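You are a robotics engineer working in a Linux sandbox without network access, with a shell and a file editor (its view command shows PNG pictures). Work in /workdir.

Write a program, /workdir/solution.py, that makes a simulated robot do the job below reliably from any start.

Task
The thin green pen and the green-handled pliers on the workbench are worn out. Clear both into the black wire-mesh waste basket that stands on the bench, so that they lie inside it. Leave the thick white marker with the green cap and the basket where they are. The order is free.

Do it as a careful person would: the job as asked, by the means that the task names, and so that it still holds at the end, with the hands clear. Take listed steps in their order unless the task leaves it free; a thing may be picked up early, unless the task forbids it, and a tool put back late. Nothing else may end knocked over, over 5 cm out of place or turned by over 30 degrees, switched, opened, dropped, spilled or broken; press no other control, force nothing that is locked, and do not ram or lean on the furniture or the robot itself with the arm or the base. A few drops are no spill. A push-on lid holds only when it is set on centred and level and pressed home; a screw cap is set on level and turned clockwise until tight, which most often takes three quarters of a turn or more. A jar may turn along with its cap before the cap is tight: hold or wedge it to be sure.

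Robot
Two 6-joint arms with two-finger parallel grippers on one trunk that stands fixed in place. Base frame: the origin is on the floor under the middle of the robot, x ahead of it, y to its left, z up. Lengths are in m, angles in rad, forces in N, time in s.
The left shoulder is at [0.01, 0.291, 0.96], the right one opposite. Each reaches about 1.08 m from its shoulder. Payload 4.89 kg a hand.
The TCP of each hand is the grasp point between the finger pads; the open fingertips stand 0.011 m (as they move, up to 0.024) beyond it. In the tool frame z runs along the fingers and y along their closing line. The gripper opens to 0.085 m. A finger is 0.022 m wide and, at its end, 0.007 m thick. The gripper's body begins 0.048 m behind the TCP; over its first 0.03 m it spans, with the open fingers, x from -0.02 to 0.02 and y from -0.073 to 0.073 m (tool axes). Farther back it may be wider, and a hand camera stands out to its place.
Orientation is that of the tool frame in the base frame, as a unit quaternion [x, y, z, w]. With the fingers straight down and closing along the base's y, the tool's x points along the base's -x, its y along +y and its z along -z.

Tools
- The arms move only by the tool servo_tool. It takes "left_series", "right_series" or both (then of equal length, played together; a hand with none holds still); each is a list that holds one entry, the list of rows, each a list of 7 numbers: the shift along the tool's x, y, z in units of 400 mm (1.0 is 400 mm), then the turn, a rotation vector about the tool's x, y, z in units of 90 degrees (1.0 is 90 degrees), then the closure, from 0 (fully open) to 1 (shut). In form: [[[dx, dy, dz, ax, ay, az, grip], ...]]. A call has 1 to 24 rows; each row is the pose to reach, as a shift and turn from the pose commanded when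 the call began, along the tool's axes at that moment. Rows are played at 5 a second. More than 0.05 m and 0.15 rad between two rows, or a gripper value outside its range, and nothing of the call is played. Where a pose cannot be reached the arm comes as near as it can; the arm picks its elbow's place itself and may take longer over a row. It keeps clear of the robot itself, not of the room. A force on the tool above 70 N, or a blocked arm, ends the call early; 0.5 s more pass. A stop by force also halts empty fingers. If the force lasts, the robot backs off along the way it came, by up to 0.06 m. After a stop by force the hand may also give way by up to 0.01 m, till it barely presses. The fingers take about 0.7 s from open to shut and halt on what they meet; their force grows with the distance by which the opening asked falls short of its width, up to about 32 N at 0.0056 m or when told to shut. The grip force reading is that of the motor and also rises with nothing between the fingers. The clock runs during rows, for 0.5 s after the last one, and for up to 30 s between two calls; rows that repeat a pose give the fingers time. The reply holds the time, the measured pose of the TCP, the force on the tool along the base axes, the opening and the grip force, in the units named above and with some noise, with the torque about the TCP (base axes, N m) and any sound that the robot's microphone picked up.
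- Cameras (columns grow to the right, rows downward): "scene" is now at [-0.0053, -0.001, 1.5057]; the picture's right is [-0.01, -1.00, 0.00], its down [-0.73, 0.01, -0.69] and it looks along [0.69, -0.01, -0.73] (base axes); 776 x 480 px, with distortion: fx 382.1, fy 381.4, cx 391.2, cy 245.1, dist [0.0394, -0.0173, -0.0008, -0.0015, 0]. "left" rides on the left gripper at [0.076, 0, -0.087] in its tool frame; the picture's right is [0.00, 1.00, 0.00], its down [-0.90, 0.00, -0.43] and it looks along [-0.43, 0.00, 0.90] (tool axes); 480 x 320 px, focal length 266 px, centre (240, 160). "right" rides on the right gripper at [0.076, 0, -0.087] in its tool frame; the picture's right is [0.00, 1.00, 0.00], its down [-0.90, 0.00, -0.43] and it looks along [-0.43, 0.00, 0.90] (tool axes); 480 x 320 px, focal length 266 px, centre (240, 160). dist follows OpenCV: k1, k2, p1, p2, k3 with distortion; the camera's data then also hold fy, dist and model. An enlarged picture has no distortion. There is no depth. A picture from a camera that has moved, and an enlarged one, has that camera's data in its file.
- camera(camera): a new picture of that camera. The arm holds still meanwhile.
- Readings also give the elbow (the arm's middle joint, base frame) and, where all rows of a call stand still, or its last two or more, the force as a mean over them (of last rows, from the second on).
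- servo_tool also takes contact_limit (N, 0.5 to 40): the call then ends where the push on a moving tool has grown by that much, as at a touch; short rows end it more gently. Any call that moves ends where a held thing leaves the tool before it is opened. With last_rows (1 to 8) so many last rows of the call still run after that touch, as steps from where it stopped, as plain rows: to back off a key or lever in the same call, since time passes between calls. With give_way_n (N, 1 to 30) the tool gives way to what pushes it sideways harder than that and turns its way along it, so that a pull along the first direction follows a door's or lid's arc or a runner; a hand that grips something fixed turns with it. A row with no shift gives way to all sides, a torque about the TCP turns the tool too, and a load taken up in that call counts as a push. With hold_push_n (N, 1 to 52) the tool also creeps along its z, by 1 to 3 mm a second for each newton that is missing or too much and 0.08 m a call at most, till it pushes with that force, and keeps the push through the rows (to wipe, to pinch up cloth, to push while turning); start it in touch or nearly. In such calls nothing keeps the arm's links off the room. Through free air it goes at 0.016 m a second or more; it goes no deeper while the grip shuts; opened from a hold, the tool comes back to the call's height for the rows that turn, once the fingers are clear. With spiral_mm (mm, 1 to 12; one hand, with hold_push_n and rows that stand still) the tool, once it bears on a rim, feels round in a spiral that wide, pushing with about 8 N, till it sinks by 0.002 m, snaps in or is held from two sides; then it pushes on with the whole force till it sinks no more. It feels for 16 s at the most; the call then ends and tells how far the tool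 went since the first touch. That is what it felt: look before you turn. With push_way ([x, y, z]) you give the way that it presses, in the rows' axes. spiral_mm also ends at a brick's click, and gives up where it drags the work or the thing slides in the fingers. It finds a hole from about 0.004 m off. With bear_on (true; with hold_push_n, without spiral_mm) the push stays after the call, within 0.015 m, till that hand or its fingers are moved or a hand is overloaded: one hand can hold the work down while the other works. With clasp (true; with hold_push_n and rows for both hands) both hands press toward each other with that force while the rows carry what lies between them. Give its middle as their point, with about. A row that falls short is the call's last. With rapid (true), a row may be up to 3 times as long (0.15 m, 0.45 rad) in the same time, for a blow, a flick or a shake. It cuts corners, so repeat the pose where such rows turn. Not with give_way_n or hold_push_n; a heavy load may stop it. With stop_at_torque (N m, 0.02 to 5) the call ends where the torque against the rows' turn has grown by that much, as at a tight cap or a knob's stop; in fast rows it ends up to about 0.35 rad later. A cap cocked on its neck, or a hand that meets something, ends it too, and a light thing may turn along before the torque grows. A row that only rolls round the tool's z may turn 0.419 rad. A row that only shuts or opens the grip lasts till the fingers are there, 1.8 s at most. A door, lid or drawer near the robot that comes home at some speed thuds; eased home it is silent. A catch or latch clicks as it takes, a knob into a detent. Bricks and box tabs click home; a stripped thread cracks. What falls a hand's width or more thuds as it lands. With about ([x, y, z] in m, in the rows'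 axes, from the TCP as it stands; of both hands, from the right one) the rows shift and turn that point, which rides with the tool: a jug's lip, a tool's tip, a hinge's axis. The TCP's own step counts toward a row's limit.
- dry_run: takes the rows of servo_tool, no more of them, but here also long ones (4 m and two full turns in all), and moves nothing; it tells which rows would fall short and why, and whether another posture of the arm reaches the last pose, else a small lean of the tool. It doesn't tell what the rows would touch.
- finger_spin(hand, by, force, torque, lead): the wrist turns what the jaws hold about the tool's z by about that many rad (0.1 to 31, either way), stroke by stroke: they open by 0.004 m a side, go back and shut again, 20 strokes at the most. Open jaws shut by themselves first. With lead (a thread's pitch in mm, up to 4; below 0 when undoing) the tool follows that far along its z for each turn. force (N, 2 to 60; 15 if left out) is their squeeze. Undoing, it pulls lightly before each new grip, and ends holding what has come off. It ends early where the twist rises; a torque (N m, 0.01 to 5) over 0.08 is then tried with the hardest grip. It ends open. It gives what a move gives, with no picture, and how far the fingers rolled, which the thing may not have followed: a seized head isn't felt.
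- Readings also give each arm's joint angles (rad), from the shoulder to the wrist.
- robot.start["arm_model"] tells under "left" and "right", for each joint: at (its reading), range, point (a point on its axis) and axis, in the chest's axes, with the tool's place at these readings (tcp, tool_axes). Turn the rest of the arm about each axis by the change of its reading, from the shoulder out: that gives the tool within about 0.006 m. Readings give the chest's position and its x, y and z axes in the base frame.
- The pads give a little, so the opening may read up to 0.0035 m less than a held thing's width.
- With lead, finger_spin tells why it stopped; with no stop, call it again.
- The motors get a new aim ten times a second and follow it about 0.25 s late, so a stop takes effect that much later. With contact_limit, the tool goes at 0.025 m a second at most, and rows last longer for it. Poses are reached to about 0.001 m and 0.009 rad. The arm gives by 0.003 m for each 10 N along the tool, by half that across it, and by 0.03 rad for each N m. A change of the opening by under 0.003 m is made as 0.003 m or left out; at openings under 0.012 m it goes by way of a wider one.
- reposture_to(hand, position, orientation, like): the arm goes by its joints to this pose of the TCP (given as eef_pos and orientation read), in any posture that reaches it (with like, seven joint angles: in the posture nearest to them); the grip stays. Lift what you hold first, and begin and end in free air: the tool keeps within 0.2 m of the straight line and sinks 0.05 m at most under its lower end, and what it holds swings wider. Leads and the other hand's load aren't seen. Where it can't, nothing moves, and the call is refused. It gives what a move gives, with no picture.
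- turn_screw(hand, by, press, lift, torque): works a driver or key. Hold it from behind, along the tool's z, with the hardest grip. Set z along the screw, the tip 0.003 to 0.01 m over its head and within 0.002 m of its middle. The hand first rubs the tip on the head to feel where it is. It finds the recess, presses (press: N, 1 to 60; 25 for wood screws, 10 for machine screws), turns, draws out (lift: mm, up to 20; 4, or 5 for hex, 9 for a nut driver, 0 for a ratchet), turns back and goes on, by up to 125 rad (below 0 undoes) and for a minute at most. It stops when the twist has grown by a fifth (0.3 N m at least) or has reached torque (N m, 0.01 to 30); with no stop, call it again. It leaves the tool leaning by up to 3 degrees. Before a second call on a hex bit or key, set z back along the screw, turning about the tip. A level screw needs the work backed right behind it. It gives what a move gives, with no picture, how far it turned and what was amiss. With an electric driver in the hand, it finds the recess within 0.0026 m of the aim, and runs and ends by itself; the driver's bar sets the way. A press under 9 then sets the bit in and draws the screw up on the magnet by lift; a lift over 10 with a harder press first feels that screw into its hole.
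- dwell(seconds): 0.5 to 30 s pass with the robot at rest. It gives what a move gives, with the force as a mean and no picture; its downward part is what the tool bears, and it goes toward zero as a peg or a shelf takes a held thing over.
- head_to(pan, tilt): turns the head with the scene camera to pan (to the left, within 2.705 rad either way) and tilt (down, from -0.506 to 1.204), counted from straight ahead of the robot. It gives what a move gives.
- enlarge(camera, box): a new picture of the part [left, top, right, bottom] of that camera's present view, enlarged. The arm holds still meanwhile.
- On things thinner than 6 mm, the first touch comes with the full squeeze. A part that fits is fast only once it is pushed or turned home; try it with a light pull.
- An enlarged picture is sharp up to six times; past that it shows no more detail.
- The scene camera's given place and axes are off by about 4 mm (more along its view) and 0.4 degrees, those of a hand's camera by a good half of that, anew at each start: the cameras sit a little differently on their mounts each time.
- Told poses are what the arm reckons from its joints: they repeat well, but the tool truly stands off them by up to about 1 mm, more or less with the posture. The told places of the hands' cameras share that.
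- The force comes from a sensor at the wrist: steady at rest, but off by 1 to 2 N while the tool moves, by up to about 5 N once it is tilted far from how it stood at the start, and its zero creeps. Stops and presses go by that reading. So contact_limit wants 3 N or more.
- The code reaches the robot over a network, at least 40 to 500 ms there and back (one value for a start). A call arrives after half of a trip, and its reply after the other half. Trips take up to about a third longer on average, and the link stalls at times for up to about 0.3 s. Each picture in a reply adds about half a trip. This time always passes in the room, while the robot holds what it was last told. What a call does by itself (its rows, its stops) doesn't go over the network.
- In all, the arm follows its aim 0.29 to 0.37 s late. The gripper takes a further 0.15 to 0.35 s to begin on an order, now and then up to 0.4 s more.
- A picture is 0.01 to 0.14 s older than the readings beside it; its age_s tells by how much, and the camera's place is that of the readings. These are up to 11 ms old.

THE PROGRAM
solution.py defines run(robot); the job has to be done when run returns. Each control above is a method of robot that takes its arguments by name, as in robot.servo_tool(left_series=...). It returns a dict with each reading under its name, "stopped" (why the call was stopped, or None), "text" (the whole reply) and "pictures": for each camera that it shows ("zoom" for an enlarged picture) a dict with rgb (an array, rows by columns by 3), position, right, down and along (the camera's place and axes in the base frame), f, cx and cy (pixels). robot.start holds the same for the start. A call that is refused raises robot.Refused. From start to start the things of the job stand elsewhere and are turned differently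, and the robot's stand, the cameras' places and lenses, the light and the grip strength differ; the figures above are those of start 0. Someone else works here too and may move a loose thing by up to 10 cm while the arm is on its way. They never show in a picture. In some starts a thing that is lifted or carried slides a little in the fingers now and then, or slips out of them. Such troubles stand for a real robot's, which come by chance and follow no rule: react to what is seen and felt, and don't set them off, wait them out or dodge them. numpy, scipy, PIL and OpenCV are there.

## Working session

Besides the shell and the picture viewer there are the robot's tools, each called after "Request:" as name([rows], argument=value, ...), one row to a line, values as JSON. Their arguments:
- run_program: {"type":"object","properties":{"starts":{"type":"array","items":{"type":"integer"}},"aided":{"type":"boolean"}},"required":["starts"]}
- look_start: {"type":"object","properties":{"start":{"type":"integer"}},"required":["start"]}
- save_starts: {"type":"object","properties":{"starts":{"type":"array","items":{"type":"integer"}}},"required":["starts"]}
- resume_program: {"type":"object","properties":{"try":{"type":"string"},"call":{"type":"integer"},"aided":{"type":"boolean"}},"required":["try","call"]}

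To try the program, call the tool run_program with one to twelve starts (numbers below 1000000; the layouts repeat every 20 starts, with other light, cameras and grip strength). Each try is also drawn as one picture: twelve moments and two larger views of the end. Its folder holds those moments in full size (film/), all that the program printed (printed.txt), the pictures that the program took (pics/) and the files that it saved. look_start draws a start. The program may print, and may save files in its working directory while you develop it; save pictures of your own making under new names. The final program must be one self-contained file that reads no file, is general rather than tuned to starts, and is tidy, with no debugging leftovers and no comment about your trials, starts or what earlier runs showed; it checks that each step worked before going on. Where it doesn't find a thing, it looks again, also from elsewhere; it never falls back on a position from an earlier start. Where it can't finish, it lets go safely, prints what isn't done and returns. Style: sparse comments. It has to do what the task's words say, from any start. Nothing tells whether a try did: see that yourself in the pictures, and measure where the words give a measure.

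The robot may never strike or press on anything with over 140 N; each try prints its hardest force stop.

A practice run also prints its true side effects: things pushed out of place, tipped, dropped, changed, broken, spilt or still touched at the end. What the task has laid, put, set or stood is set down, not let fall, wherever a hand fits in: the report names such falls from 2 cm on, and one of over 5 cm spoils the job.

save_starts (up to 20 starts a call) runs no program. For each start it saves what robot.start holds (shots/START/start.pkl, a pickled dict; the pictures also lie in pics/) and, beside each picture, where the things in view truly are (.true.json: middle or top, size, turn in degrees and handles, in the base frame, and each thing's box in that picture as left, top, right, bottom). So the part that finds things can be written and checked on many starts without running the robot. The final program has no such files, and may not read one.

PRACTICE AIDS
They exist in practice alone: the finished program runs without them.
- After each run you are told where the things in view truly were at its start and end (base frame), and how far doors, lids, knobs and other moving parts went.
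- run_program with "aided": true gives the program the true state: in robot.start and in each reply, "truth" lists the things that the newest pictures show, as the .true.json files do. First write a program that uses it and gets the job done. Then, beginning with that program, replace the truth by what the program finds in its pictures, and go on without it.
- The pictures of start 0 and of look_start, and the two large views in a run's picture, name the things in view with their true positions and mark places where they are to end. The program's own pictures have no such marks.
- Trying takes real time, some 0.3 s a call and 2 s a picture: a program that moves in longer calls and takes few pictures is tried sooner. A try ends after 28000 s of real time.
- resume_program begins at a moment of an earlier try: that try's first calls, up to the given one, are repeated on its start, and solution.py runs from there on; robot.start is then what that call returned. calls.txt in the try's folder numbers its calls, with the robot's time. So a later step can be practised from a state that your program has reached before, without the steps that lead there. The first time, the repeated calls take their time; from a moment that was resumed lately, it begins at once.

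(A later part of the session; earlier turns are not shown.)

View /workdir/dev/m0.png

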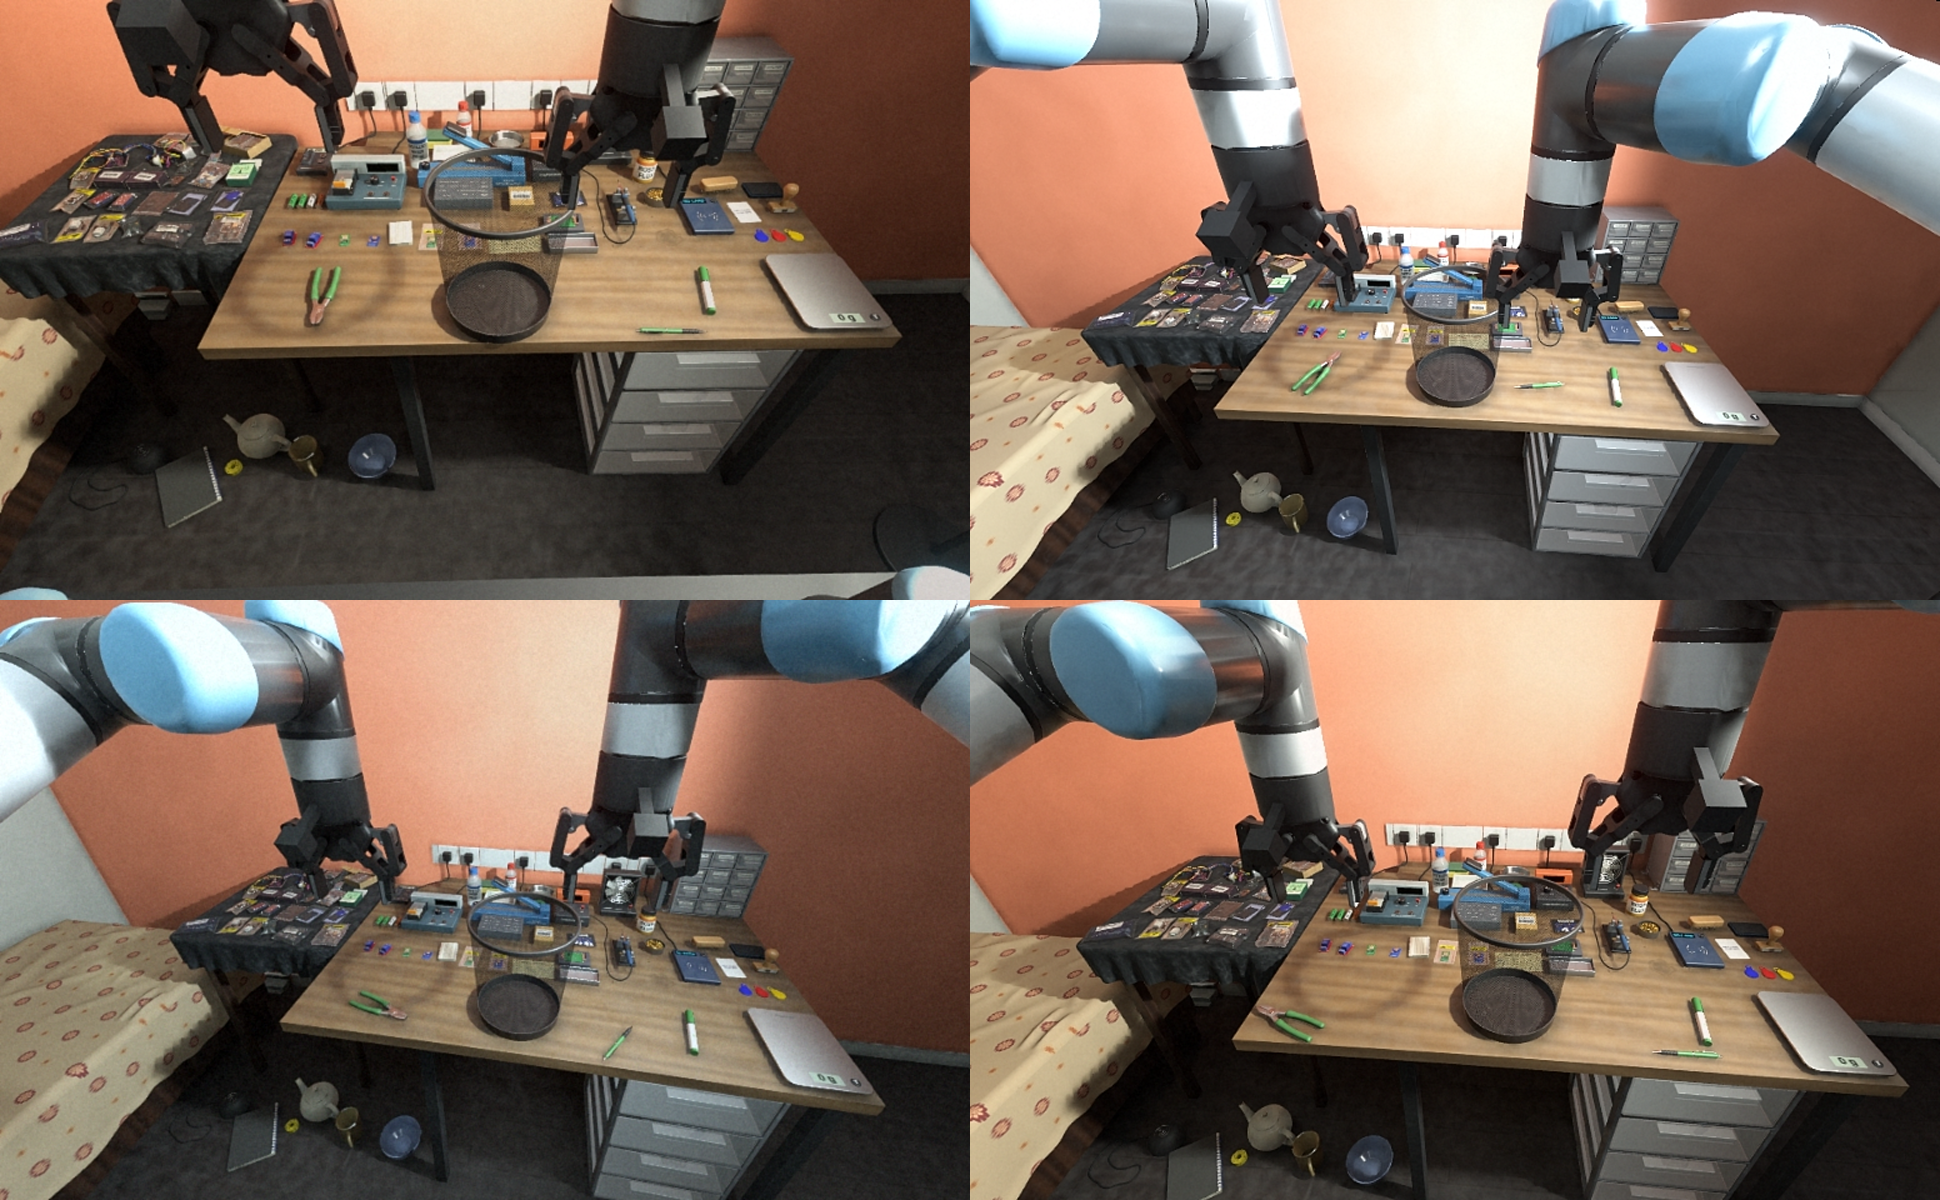

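View /workdir/dev/m1.png

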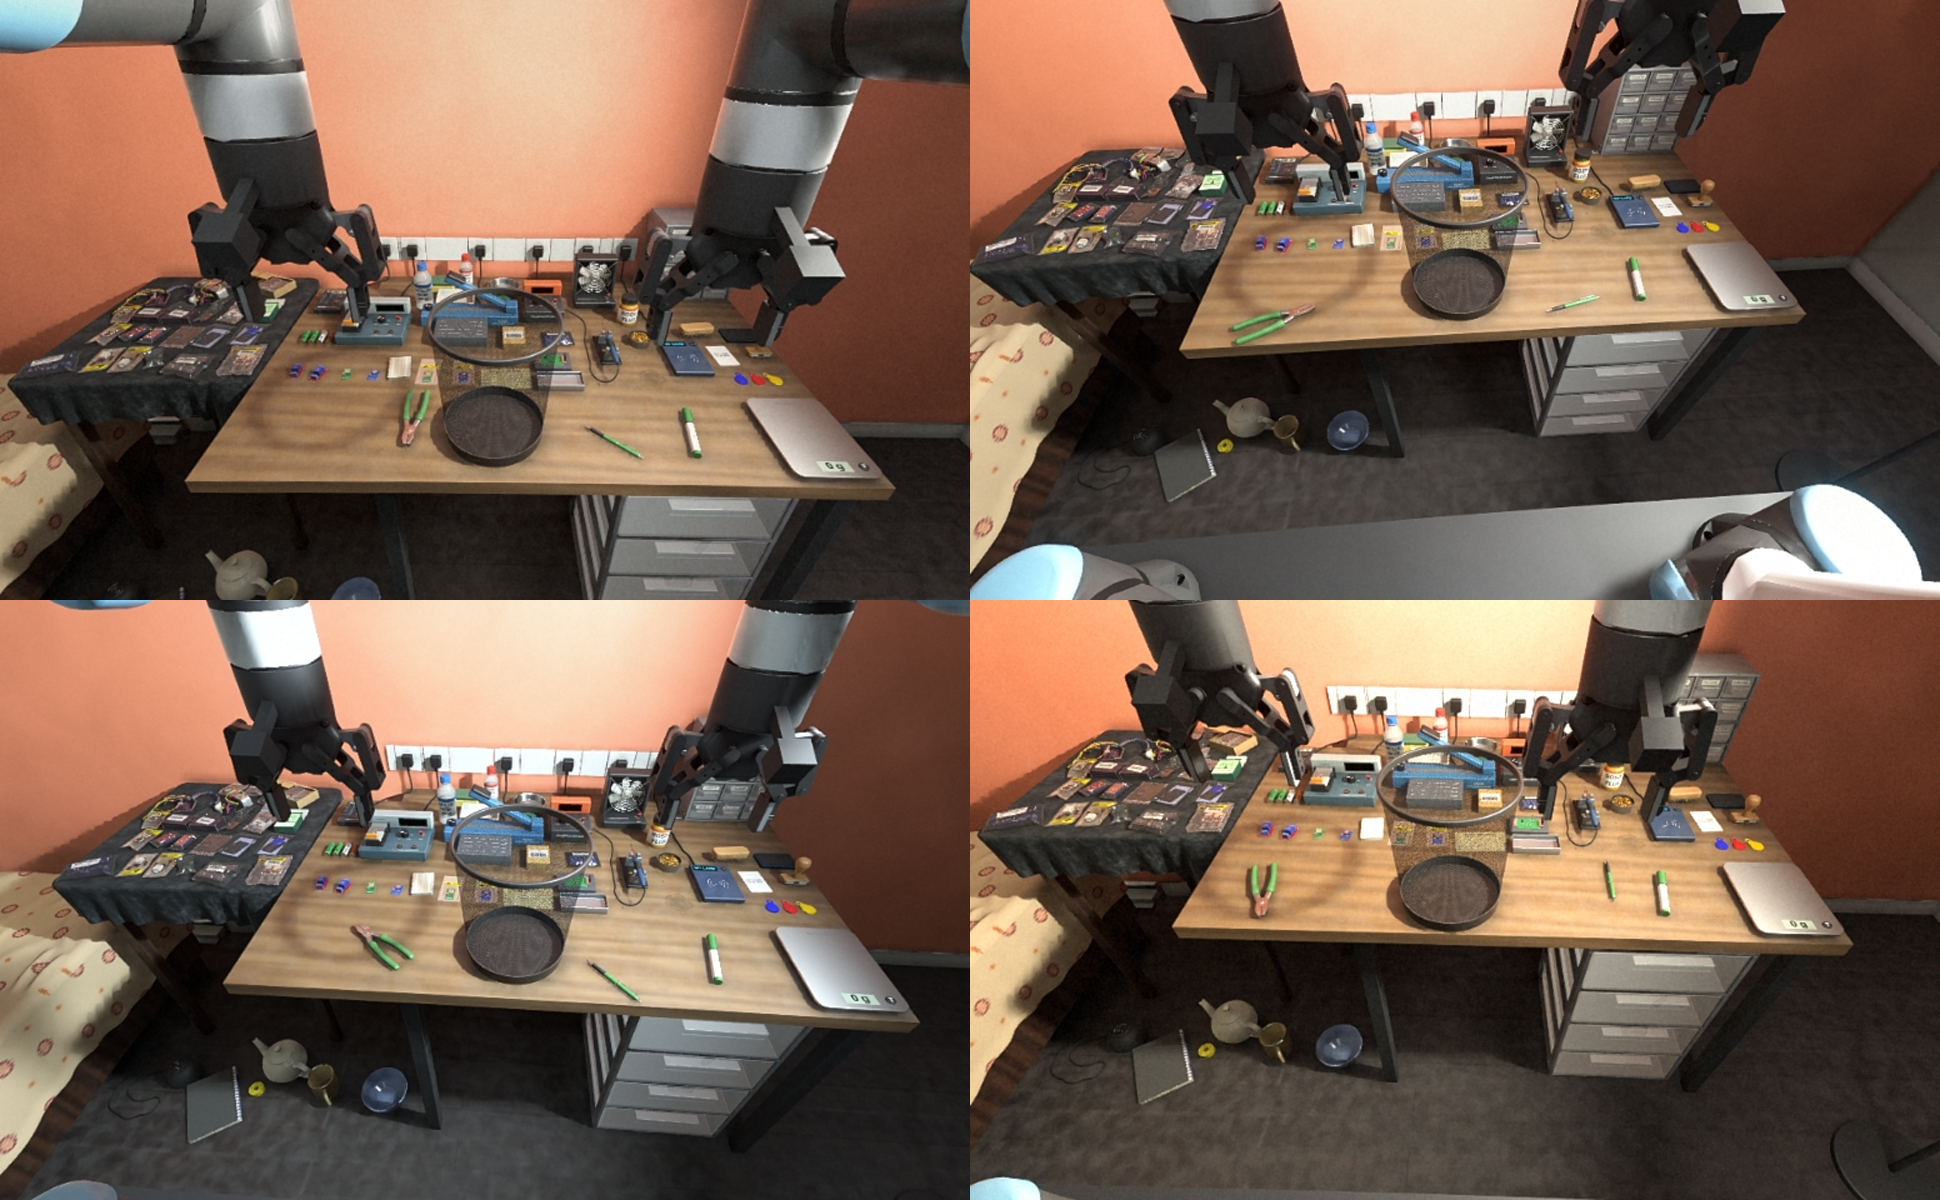

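```bash
cd /workdir; cat > dev/base.py <<'E'
import pickle
import numpy as np, cv2
from scipy.spatial.transform import Rotation as Rot

DOWN = np.diag([-1.0, 1.0, -1.0])
def rz(a): return Rot.from_rotvec([0, 0, a]).as_matrix()

class Rig:
    def __init__(s, robot):
        s.robot = robot; s.now = robot.start; s.grip = {'left': 0.0, 'right': 0.0}; s.n = 0
    def pose(s, h):
        return np.array(s.now[h + '_eef_pos']), Rot.from_quat(s.now[h + '_orientation']).as_matrix()
    def move(s, h, p, R=None, grip=None, step=0.04, **kw):
        if grip is not None: s.grip[h] = grip
        while True:
            p0, R0 = s.pose(h)
            if R is None: R = R0
            d = R0.T @ (np.array(p) - p0); w = Rot.from_matrix(R0.T @ R).as_rotvec()
            n = max(1, int(np.ceil(max(np.linalg.norm(d) / step, np.linalg.norm(w) / 0.13))))
            fr = [min(1, (i + 1) / n) for i in range(min(n, 22))]
            fr += fr[-1:]
            rows = [[*map(float, d * f / 0.4), *map(float, w * f / (np.pi / 2)), s.grip[h]] for f in fr]
            s.now = s.robot.servo_tool(**{h + '_series': [rows]}, **kw)
            if n <= 22 or s.now['stopped']: break
        print('move', h, np.round(p, 4), '->', s.now[h + '_eef_pos'], s.now[h + '_contact_force'], s.now[h+'_gripper_width'], s.now['stopped'], s.now['time_s'], list(s.now['pictures']))
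        return s.now
    def snap(s, cam, name, box=None):
        r = s.robot.camera(camera=cam) if box is None else s.robot.enlarge(camera=cam, box=box)
        pickle.dump(dict(r), open(f'{s.n:02d}_{name}.pkl', 'wb')); s.n += 1
        return r
E
cp dev/base.py solution.py; cat >> solution.py <<'E'
def run(robot):
    g = Rig(robot)
    T = robot.start['truth']; print(T)
    T = T['things'] if isinstance(T, dict) else T
    T = {t['name']: t for t in T}
    b = np.array(T['waste paper basket']['centre'])
    r = g.move('right', [0.45, -0.05, 1.2], rz(np.pi/2) @ DOWN)
    print(r['text'], r.keys())
    g.move('left', [0.5, 0.5, 1.2], DOWN)
    r = robot.head_to(pan=0.0, tilt=0.45); print(r['text'], list(r['pictures']))
    r = g.snap('scene', 'side'); print(r['text'], r.keys())
    g.move('right', [0.45, -0.05, 1.36], rz(np.pi/2) @ DOWN)
    r = robot.head_to(pan=0.0, tilt=0.0)
    r = g.snap('scene', 'side2')
    g.move('right', [0.45, -0.05, 1.36], DOWN, grip=0.85)
    r = g.snap('scene', 'front')
    r = g.snap('right', 'shut')
    g.move('right', [0.5, -0.4, 1.2], DOWN, grip=0)
    robot.head_to(pan=0.0, tilt=0.75)
    g.snap('scene', 'all')
    r = g.snap('scene', 'zoom', [300, 120, 500, 320]); print(r['text'], {k: (v if k != 'rgb' else v.shape) for k, v in r['pictures']['zoom'].items()})
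    for h, n in (('left', 'pliers'), ('right', 'pen')):
        c = np.array(T[n]['centre']); yaw = np.radians((T[n]['yaw'] + 90) % 180 - 90)
        g.move(h, [c[0], c[1], 1.15], DOWN); g.snap(h, n + '_hi')
        g.move(h, [c[0], c[1], 0.95], rz(yaw) @ DOWN); g.snap(h, n + '_mid')
        g.move(h, [c[0], c[1], 0.87], rz(yaw) @ DOWN); g.snap(h, n + '_lo')
        g.snap(h, n + '_zoom', [120, 0, 360, 240])
        g.move(h, [c[0], c[1], 1.15], DOWN)
        g.move(h, [b[0], b[1], 1.2], DOWN); g.snap(h, 'basket')
        g.move(h, [0.5, 0.45 if h == 'left' else -0.45, 1.2], DOWN)
E
```

```text
(no output)
```

Request:
run_program(starts=[0], aided=true)

```text
start 0: the program ran to its end; ended at 51 s after 36 calls; force stops 0; side effects: none; picture: runs/002_start0/film.png
truly, at the start (base frame, m): pen middle [0.598, -0.374, 0.785], turned -93.0 degrees; waste paper basket middle [0.683, -0.034, 0.925], turned -172.0 degrees; pliers middle [0.714, 0.348, 0.788], turned -177.0 degrees
truly, at the end (base frame, m): pen middle [0.598, -0.374, 0.785], turned -93.0 degrees; waste paper basket middle [0.683, -0.034, 0.925], turned -172.0 degrees; pliers middle [0.714, 0.348, 0.788], turned -177.0 degrees
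truly, parts that move: test button slides from 0 (shut) to 2 (open) mm: -0 at the start, -0 to -0 on the way, -0 at the end; tester lid turns from 0 (shut) to 95 (open) degrees: -0 at the start, -0 to -0 on the way, -0 at the end; flash button slides from 0 (shut) to 2 (open) mm: -0 at the start, -0 to -0 on the way, -0 at the end; tester pressure plate slides from 0 (shut) to 12 (open) mm: -0 at the start, -0 to -0 on the way, -0 at the end; sprung holder jaw slides from 0 (shut) to 10 (open) mm: -0.2 at the start, -0.2 to -0.2 on the way, -0.2 at the end; kitchen scale tare button slides from 0 (shut) to 2 (open) mm: -0 at the start, -0 to -0 on the way, -0 at the end
[0.4, -0.5, 0.6]
left_ft_torque: [0.07, 0.05, 0.01]
left_gripper_width: 0.0853
left_gripper_force: 0.0
left_joint angles: [-0.485, -0.145, 0.0, 1.56, 1.414, 1.571, -0.487]
left_elbow: [0.0091, 0.385, 1.3809]
right_eef_pos: [0.4497, -0.05, 1.2003]
right_orientation: [-0.707, 0.708, 0.001, -0.001]
right_contact_force: [-0.1, 0.0, 0.4]
right_ft_torque: [-0.01, -0.02, -0.01]
right_gripper_width: 0.0853
right_gripper_force: 0.1
right_joint angles: [0.506, 0.08, 0.0, 1.34, 1.415, 1.569, -1.061]
right_elbow: [0.0862, -0.3971, 1.3839]
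chest position: [0.0, -0.0002, 0.96]
chest axes: [[1.0, 0.0, 0.0], [0.0, 1.0, 0.0], [0.0, 0.0, 1.0]]
head pan, tilt: [0.002, 0.45] []
taken dict_keys(['stopped', 'text', 'taken', 'truth', 'pictures'])
move right [ 0.45 -0.05  1.36] -> [0.4495, -0.0501, 1.3593] [0.2, -0.1, 0.0] 0.0853 None 9.6 []
move right [ 0.45 -0.05  1.36] -> [0.4502, -0.0499, 1.36] [0.0, 0.3, 0.3] 0.0127 None 14.6 []
move right [ 0.5 -0.4  1.2] -> [0.5011, -0.4002, 1.2006] [0.2, 0.5, 0.3] 0.0848 None 17.7 []
2.41 times; it has an f, cx and cy of its own {'position': array([-2.200e-03,  1.000e-04,  1.511e+00]), 'right': array([ 0.0016, -1.    ,  0.    ]), 'down': array([-0.682 , -0.0011, -0.7313]), 'along': array([ 0.7313,  0.0012, -0.682 ]), 'f': 920.5, 'cx': 366.6, 'cy': 300.4, 'age_s': 0.041, 'rgb': (481, 776, 3)}
move left [0.714 0.348 1.15 ] -> [0.7137, 0.3483, 1.1504] [0.0, -0.3, 0.2] 0.0853 None 21.9 []
move left [0.714 0.348 0.95 ] -> [0.7146, 0.3485, 0.9499] [0.8, -0.6, 0.6] 0.0853 None 24.1 []
move left [0.714 0.348 0.87 ] -> [0.7137, 0.3473, 0.8698] [-0.3, -0.2, 0.5] 0.0853 None 25.5 []
move left [0.714 0.348 1.15 ] -> [0.7141, 0.3477, 1.1504] [0.0, -0.5, 0.3] 0.0853 None 28.2 []
move left [ 0.683 -0.034  1.2  ] -> [0.6816, -0.0342, 1.1979] [-0.4, -0.6, 0.7] 0.0853 None 31.1 []
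move left [0.5  0.45 1.2 ] -> [0.4985, 0.4492, 1.2005] [0.1, -0.2, 0.7] 0.0853 None 34.8 []
move right [ 0.598 -0.374  1.15 ] -> [0.5977, -0.3736, 1.1494] [-0.8, 0.0, 0.3] 0.0848 None 36.3 []
move right [ 0.598 -0.374  0.95 ] -> [0.598, -0.3742, 0.9504] [0.4, 0.1, 0.3] 0.0848 None 39.8 []
move right [ 0.598 -0.374  0.87 ] -> [0.5979, -0.3744, 0.8708] [-0.2, -0.1, 0.2] 0.0848 None 41.5 []
move right [ 0.598 -0.374  1.15 ] -> [0.5977, -0.3725, 1.1495] [0.1, 0.1, -0.7] 0.0848 None 45.0 []
move right [ 0.683 -0.034  1.2  ] -> [0.682, -0.0345, 1.2002] [-0.2, -0.1, -0.1] 0.0848 None 47.8 []
move right [ 0.5  -0.45  1.2 ] -> [0.5015, -0.4504, 1.1984] [0.2, 0.7, 0.1] 0.0848 None 51.2 []
```

```bash
cd /workdir; ls -R runs/002_start0 | head -90; cat runs/002_start0/calls.txt | head; cat > dev/mt.py <<'E'
import sys,cv2,numpy as np
out,cols,w=sys.argv[1],int(sys.argv[2]),int(sys.argv[3]); fs=sys.argv[4:]
ims=[]
for f in fs:
    im=cv2.imread(f); h=int(w*2/3); s=min(w/im.shape[1],h/im.shape[0])
    im=cv2.resize(im,None,fx=s,fy=s,interpolation=cv2.INTER_AREA if s<1 else cv2.INTER_CUBIC)
    c=np.zeros((h,w,3),np.uint8); c[:min(h,im.shape[0]),:min(w,im.shape[1])]=im[:h,:w]
    cv2.putText(c,f.split('/')[-1],(3,14),0,0.45,(0,255,255),1); ims.append(c)
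while len(ims)%cols: ims.append(np.zeros_like(ims[0]))
cv2.imwrite(out,np.vstack([np.hstack(ims[i:i+cols]) for i in range(0,len(ims),cols)]))
E
python3 dev/mt.py dev/a.png 2 776 runs/002_start0/pics/*scene.png; python3 dev/mt.py dev/b.png 4 480 $(ls runs/002_start0/pics/*.png | grep -v scene)
```

```text
runs/002_start0:
00_side.pkl
01_side2.pkl
02_front.pkl
03_shut.pkl
04_all.pkl
05_zoom.pkl
06_pliers_hi.pkl
07_pliers_mid.pkl
08_pliers_lo.pkl
09_pliers_zoom.pkl
10_basket.pkl
11_pen_hi.pkl
12_pen_mid.pkl
13_pen_lo.pkl
14_pen_zoom.pkl
15_basket.pkl
calls.txt
film
film.png
pics
printed.txt
solution.py

runs/002_start0/film:
00_0s.png
01_6s.png
02_8s.png
03_11s.png
04_15s.png
05_19s.png
06_25s.png
07_31s.png
08_36s.png
09_42s.png
10_48s.png
11_51s.png

runs/002_start0/pics:
000_left.json
000_left.png
000_right.json
000_right.png
000_scene.json
000_scene.png
005_scene.json
005_scene.png
008_scene.json
008_scene.png
010_scene.json
010_scene.png
011_right.json
011_right.png
014_scene.json
014_scene.png
015_zoom.json
015_zoom.png
017_left.json
017_left.png
019_left.json
019_left.png
022_left.json
022_left.png
023_zoom.json
023_zoom.png
027_left.json
027_left.png
031_right.json
031_right.png
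033_right.json
033_right.png
036_right.json
036_right.png
037_zoom.json
037_zoom.png
041_right.json
041_right.png
1 3.5 s servo_tool
2 6.4 s servo_tool
3 7.7 s head_to
4 7.8 s camera
5 9.6 s servo_tool
6 10.9 s head_to
7 11.0 s camera
8 14.6 s servo_tool
9 14.7 s camera
10 14.8 s camera
```

View /workdir/dev/a.png

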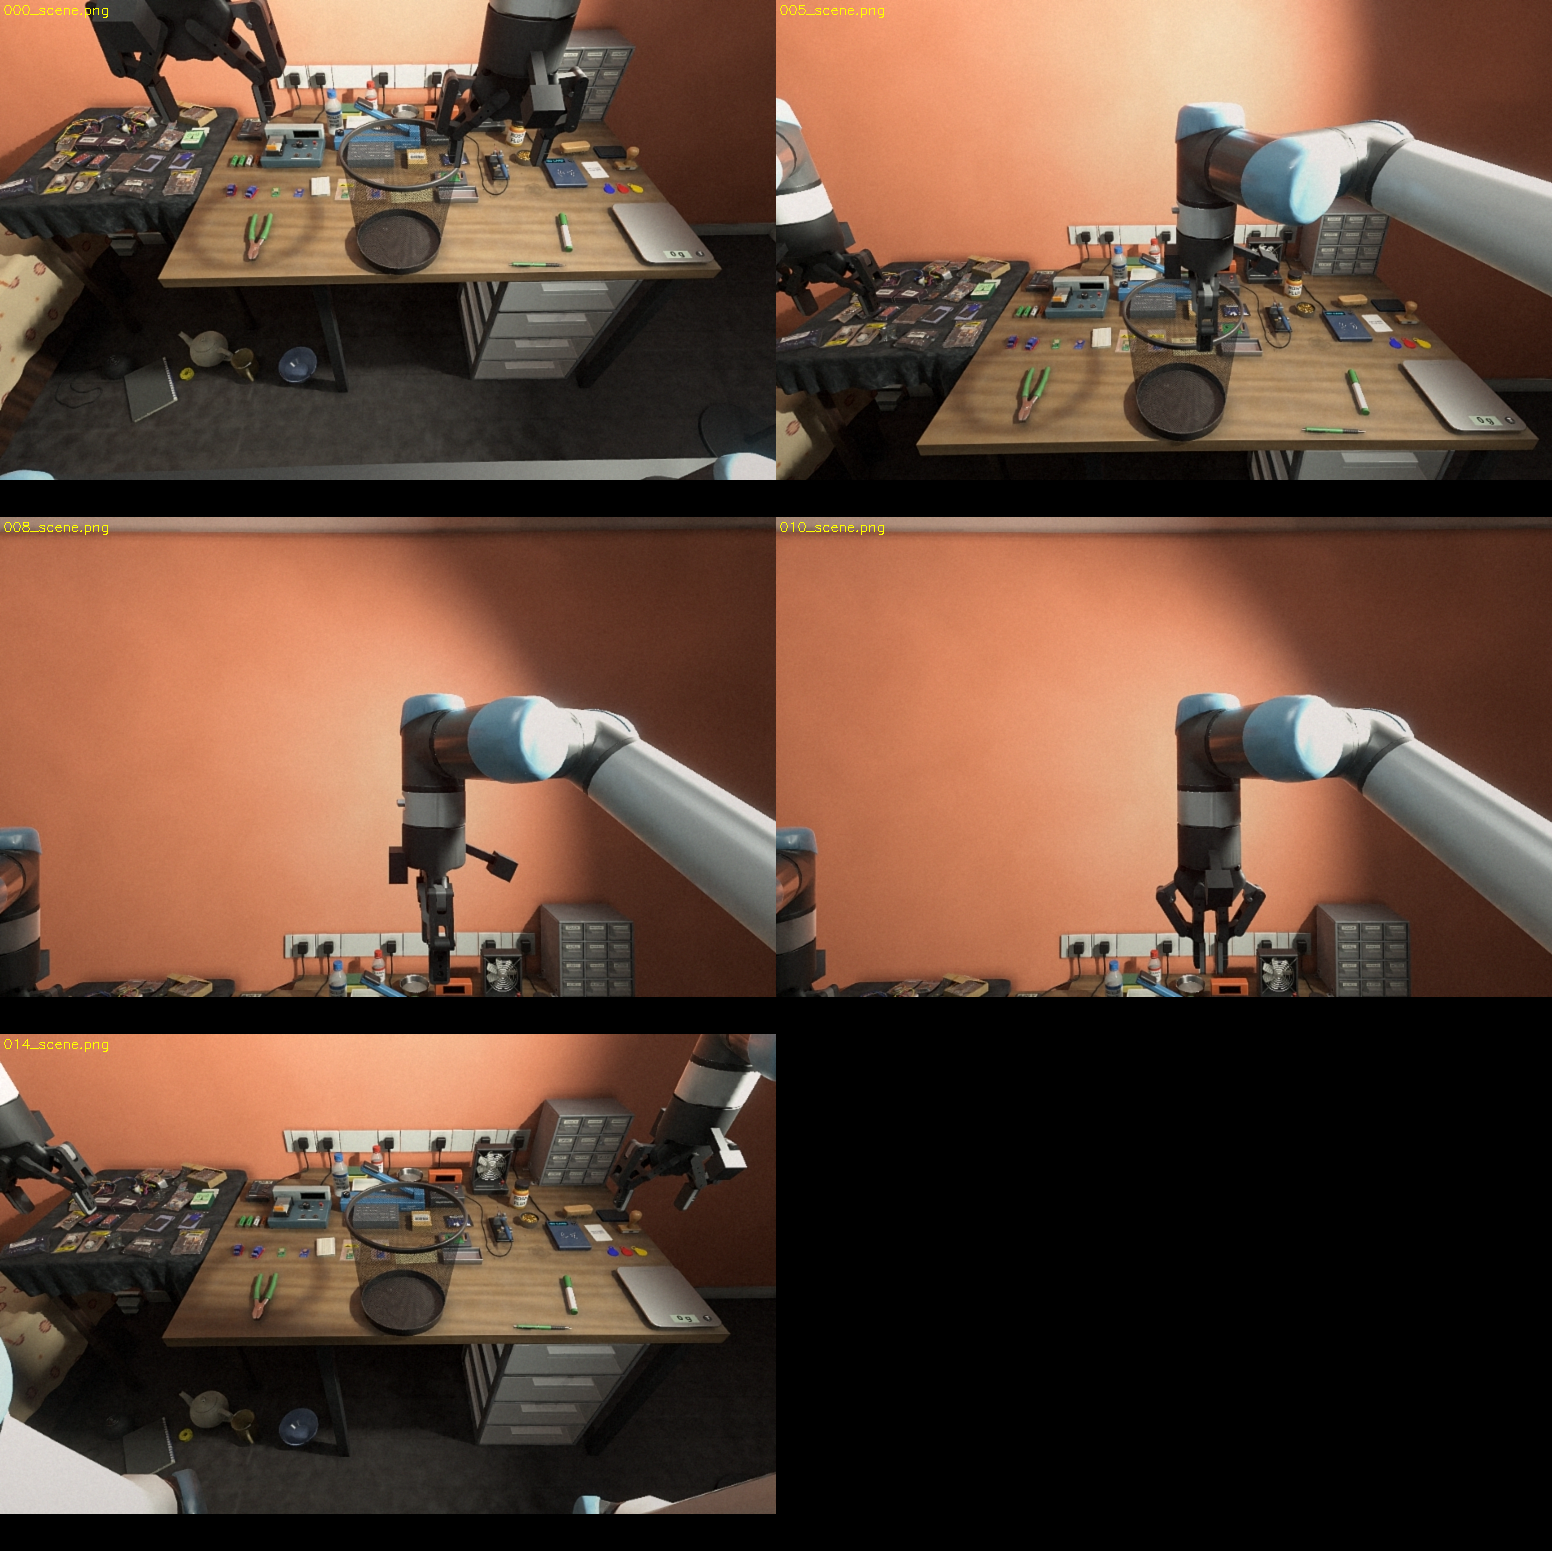

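View /workdir/dev/b.png

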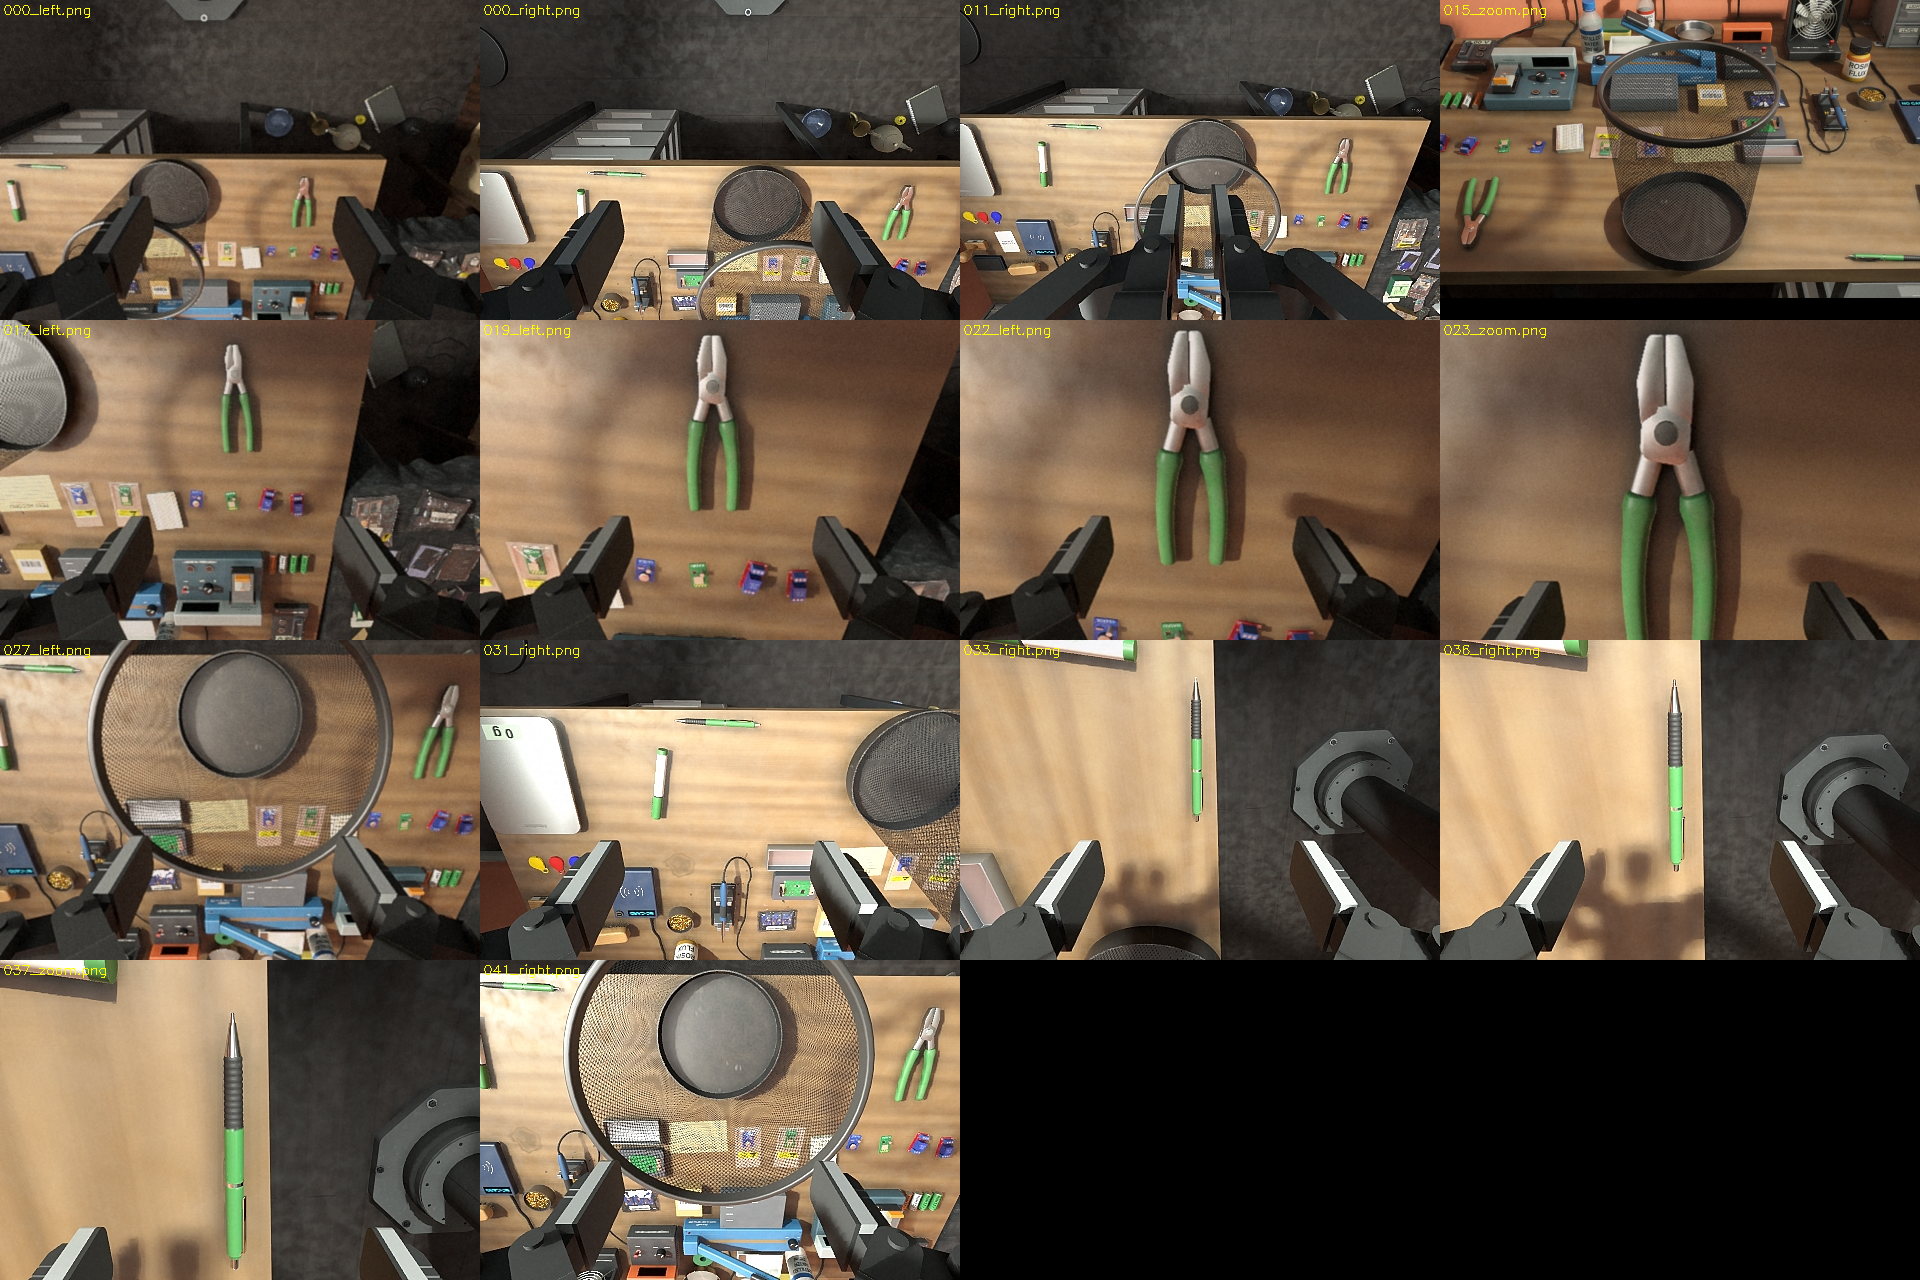

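```bash
cd /workdir; cat > dev/geo.py <<'E'
import pickle, numpy as np, cv2
from scipy.spatial.transform import Rotation as Rot
def proj(c,P):
    d=P-c['position']; z=d@c['along']; x=d@c['right']/z; y=d@c['down']/z
    if c.get('dist') is not None:
        k1,k2,p1,p2,k3=c['dist']; r=x*x+y*y; k=1+k1*r+k2*r*r+k3*r**3
        x,y=x*k+2*p1*x*y+p2*(r+2*x*x), y*k+p1*(r+2*y*y)+2*p2*x*y
    return c['f']*x+c['cx'], c.get('fy',c['f'])*y+c['cy']
def plane(c,o,a,b,ra,rb,res):
    A,B=np.meshgrid(np.arange(*ra,res),np.arange(*rb,res))
    u,v=proj(c,o+A[...,None]*a+B[...,None]*b)
    im=cv2.remap(c['rgb'],(u-.5).astype('f4'),(v-.5).astype('f4'),cv2.INTER_CUBIC)[...,::-1].copy()
    return im
def grid(im,ra,rb,res,st):
    o=im.copy()
    for t in np.arange(np.ceil(ra[0]/st-1e-6)*st,ra[1],st):
        x=int(round((t-ra[0])/res)); cv2.line(o,(x,0),(x,9999),(255,255,0),1); cv2.putText(im,f'{t*1000:.0f}',(x,10),0,.35,(0,255,255))
    for t in np.arange(np.ceil(rb[0]/st-1e-6)*st,rb[1],st):
        x=int(round((t-rb[0])/res)); cv2.line(o,(0,x),(9999,x),(255,255,0),1); cv2.putText(im,f'{t*1000:.0f}',(0,x),0,.35,(0,255,255))
    return cv2.addWeighted(im,.75,o,.25,0)
def L(f): return list(pickle.load(open(f,'rb'))['pictures'].values())[0]
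if __name__=='__main__':
    D='runs/002_start0/'
    ims=[]
    for f in ('01_side2','02_front'):
        ra,rb=(-.1,.2),(-.32,.04)
        ims.append(grid(plane(L(D+f+'.pkl'),np.array([.45,-.05,1.36]),np.array([0,-1.,0]),np.array([0,0,-1.]),ra,rb,.0005),ra,rb,.0005,.02))
    for f,c,y in (('08_pliers_lo',[0.714,0.348,0.79],-177),('13_pen_lo',[0.598,-0.374,0.785],-93)):
        y=np.radians(y); a=np.array([np.cos(y),np.sin(y),0]); b=np.array([-np.sin(y),np.cos(y),0])
        ra,rb=(-.045,.045),(-.108,.108)
        ims.append(grid(plane(L(D+f+'.pkl'),np.array(c),b,a,ra,rb,.0003),ra,rb,.0003,.01)[:720])
    cv2.imwrite('dev/a.png',np.hstack([i[:720] for i in ims]))
    ims=[]
    for f in ('10_basket','15_basket'):
      for z in (1.065,.785):
        ra=rb=(-.15,.15)
        ims.append(grid(plane(L(D+f+'.pkl'),np.array([.683,-.034,z]),np.array([0,1.,0]),np.array([1.,0,0]),ra,rb,.00065),ra,rb,.00065,.02))
    cv2.imwrite('dev/b.png',np.hstack(ims))
E
python3 dev/geo.py; head -30 runs/002_start0/printed.txt | cut -c1-600
```

```text
[{'name': 'pen', 'centre': [0.598, -0.374, 0.785], 'size': [0.142, 0.012, 0.01], 'yaw': -93.0, 'tilt': 0, 'foot_top_z': [0.78, 0.79]}, {'name': 'waste paper basket', 'centre': [0.683, -0.034, 0.925], 'size': [0.26, 0.26, 0.29], 'yaw': -172.0, 'tilt': 0, 'foot_top_z': [0.78, 1.07]}, {'name': 'pliers', 'centre': [0.714, 0.348, 0.788], 'size': [0.173, 0.04, 0.016], 'yaw': -177.0, 'tilt': 1, 'foot_top_z': [0.778, 0.797], 'handles': [[0.754, 0.342, 0.787]]}]
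move right [ 0.45 -0.05  1.2 ] -> [0.4497, -0.05, 1.2003] [-0.5, -0.2, 0.1] 0.0853 None 3.5 []
time_s: 3.5
left_eef_pos: [0.3515, 0.1634, 1.3282]
left_orientation: [0.001, 1.0, 0.0, 0.0]
left_contact_force: [0.2, -0.7, 0.0]
left_ft_torque: [0.1, 0.03, 0.0]
left_gripper_width: 0.0853
left_gripper_force: 0.1
left_joint angles: [0.368, -0.183, 0.0, 1.241, 1.058, 1.569, 0.368]
left_elbow: [-0.0149, 0.4409, 1.3778]
right_eef_pos: [0.4497, -0.05, 1.2003]
right_orientation: [-0.707, 0.708, 0.002, -0.002]
right_contact_force: [-0.5, -0.2, 0.1]
right_ft_torque: [0.02, -0.08, -0.01]
right_gripper_width: 0.0853
right_gripper_force: 0.0
right_joint angles: [0.506, 0.08, 0.0, 1.34, 1.415, 1.569, -1.063]
right_elbow: [0.0862, -0.3971, 1.3839]
right joints allow a turn about the tool's z of: [4.014, -1.92]
chest position: [0.0, -0.0003, 0.96]
chest axes: [[1.0, 0.0, 0.0], [0.0, 1.0, 0.0001], [0.0, -0.0001, 1.0]]
head pan, tilt: [-0.012, 0.815] dict_keys(['stopped', 'text', 'time_s', 'left_eef_pos', 'left_orientation', 'left_contact_force', 'left_ft_torque', 'left_gripper_width', 'left_gripper_force', 'left_joint angles', 'left_elbow', 'right_eef_pos', 'right_orientation', 'right_contact_force', 'right_ft_torque', 'right_gripper_width', 'right_gripper_force', 'right_joint angles', 'right_elbow', "right joints allow a turn about the tool's z of", 'chest position', 'chest axes', 'head pan, tilt', 'truth', 'pictures'])
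move left [0.5 0.5 1.2] -> [0.4988, 0.4999, 1.1995] [0.2, -0.7, 0.7] 0.0853 None 6.4 []
time_s: 7.7
left_eef_pos: [0.499, 0.4997, 1.1996]
left_orientation: [0.001, 1.0, 0.0, 0.0]
left_contact_force: [0.4, -0.5, 0.6]
left_ft_torque: [0.07, 0.05, 0.01]
left_gripper_width: 0.0853
```

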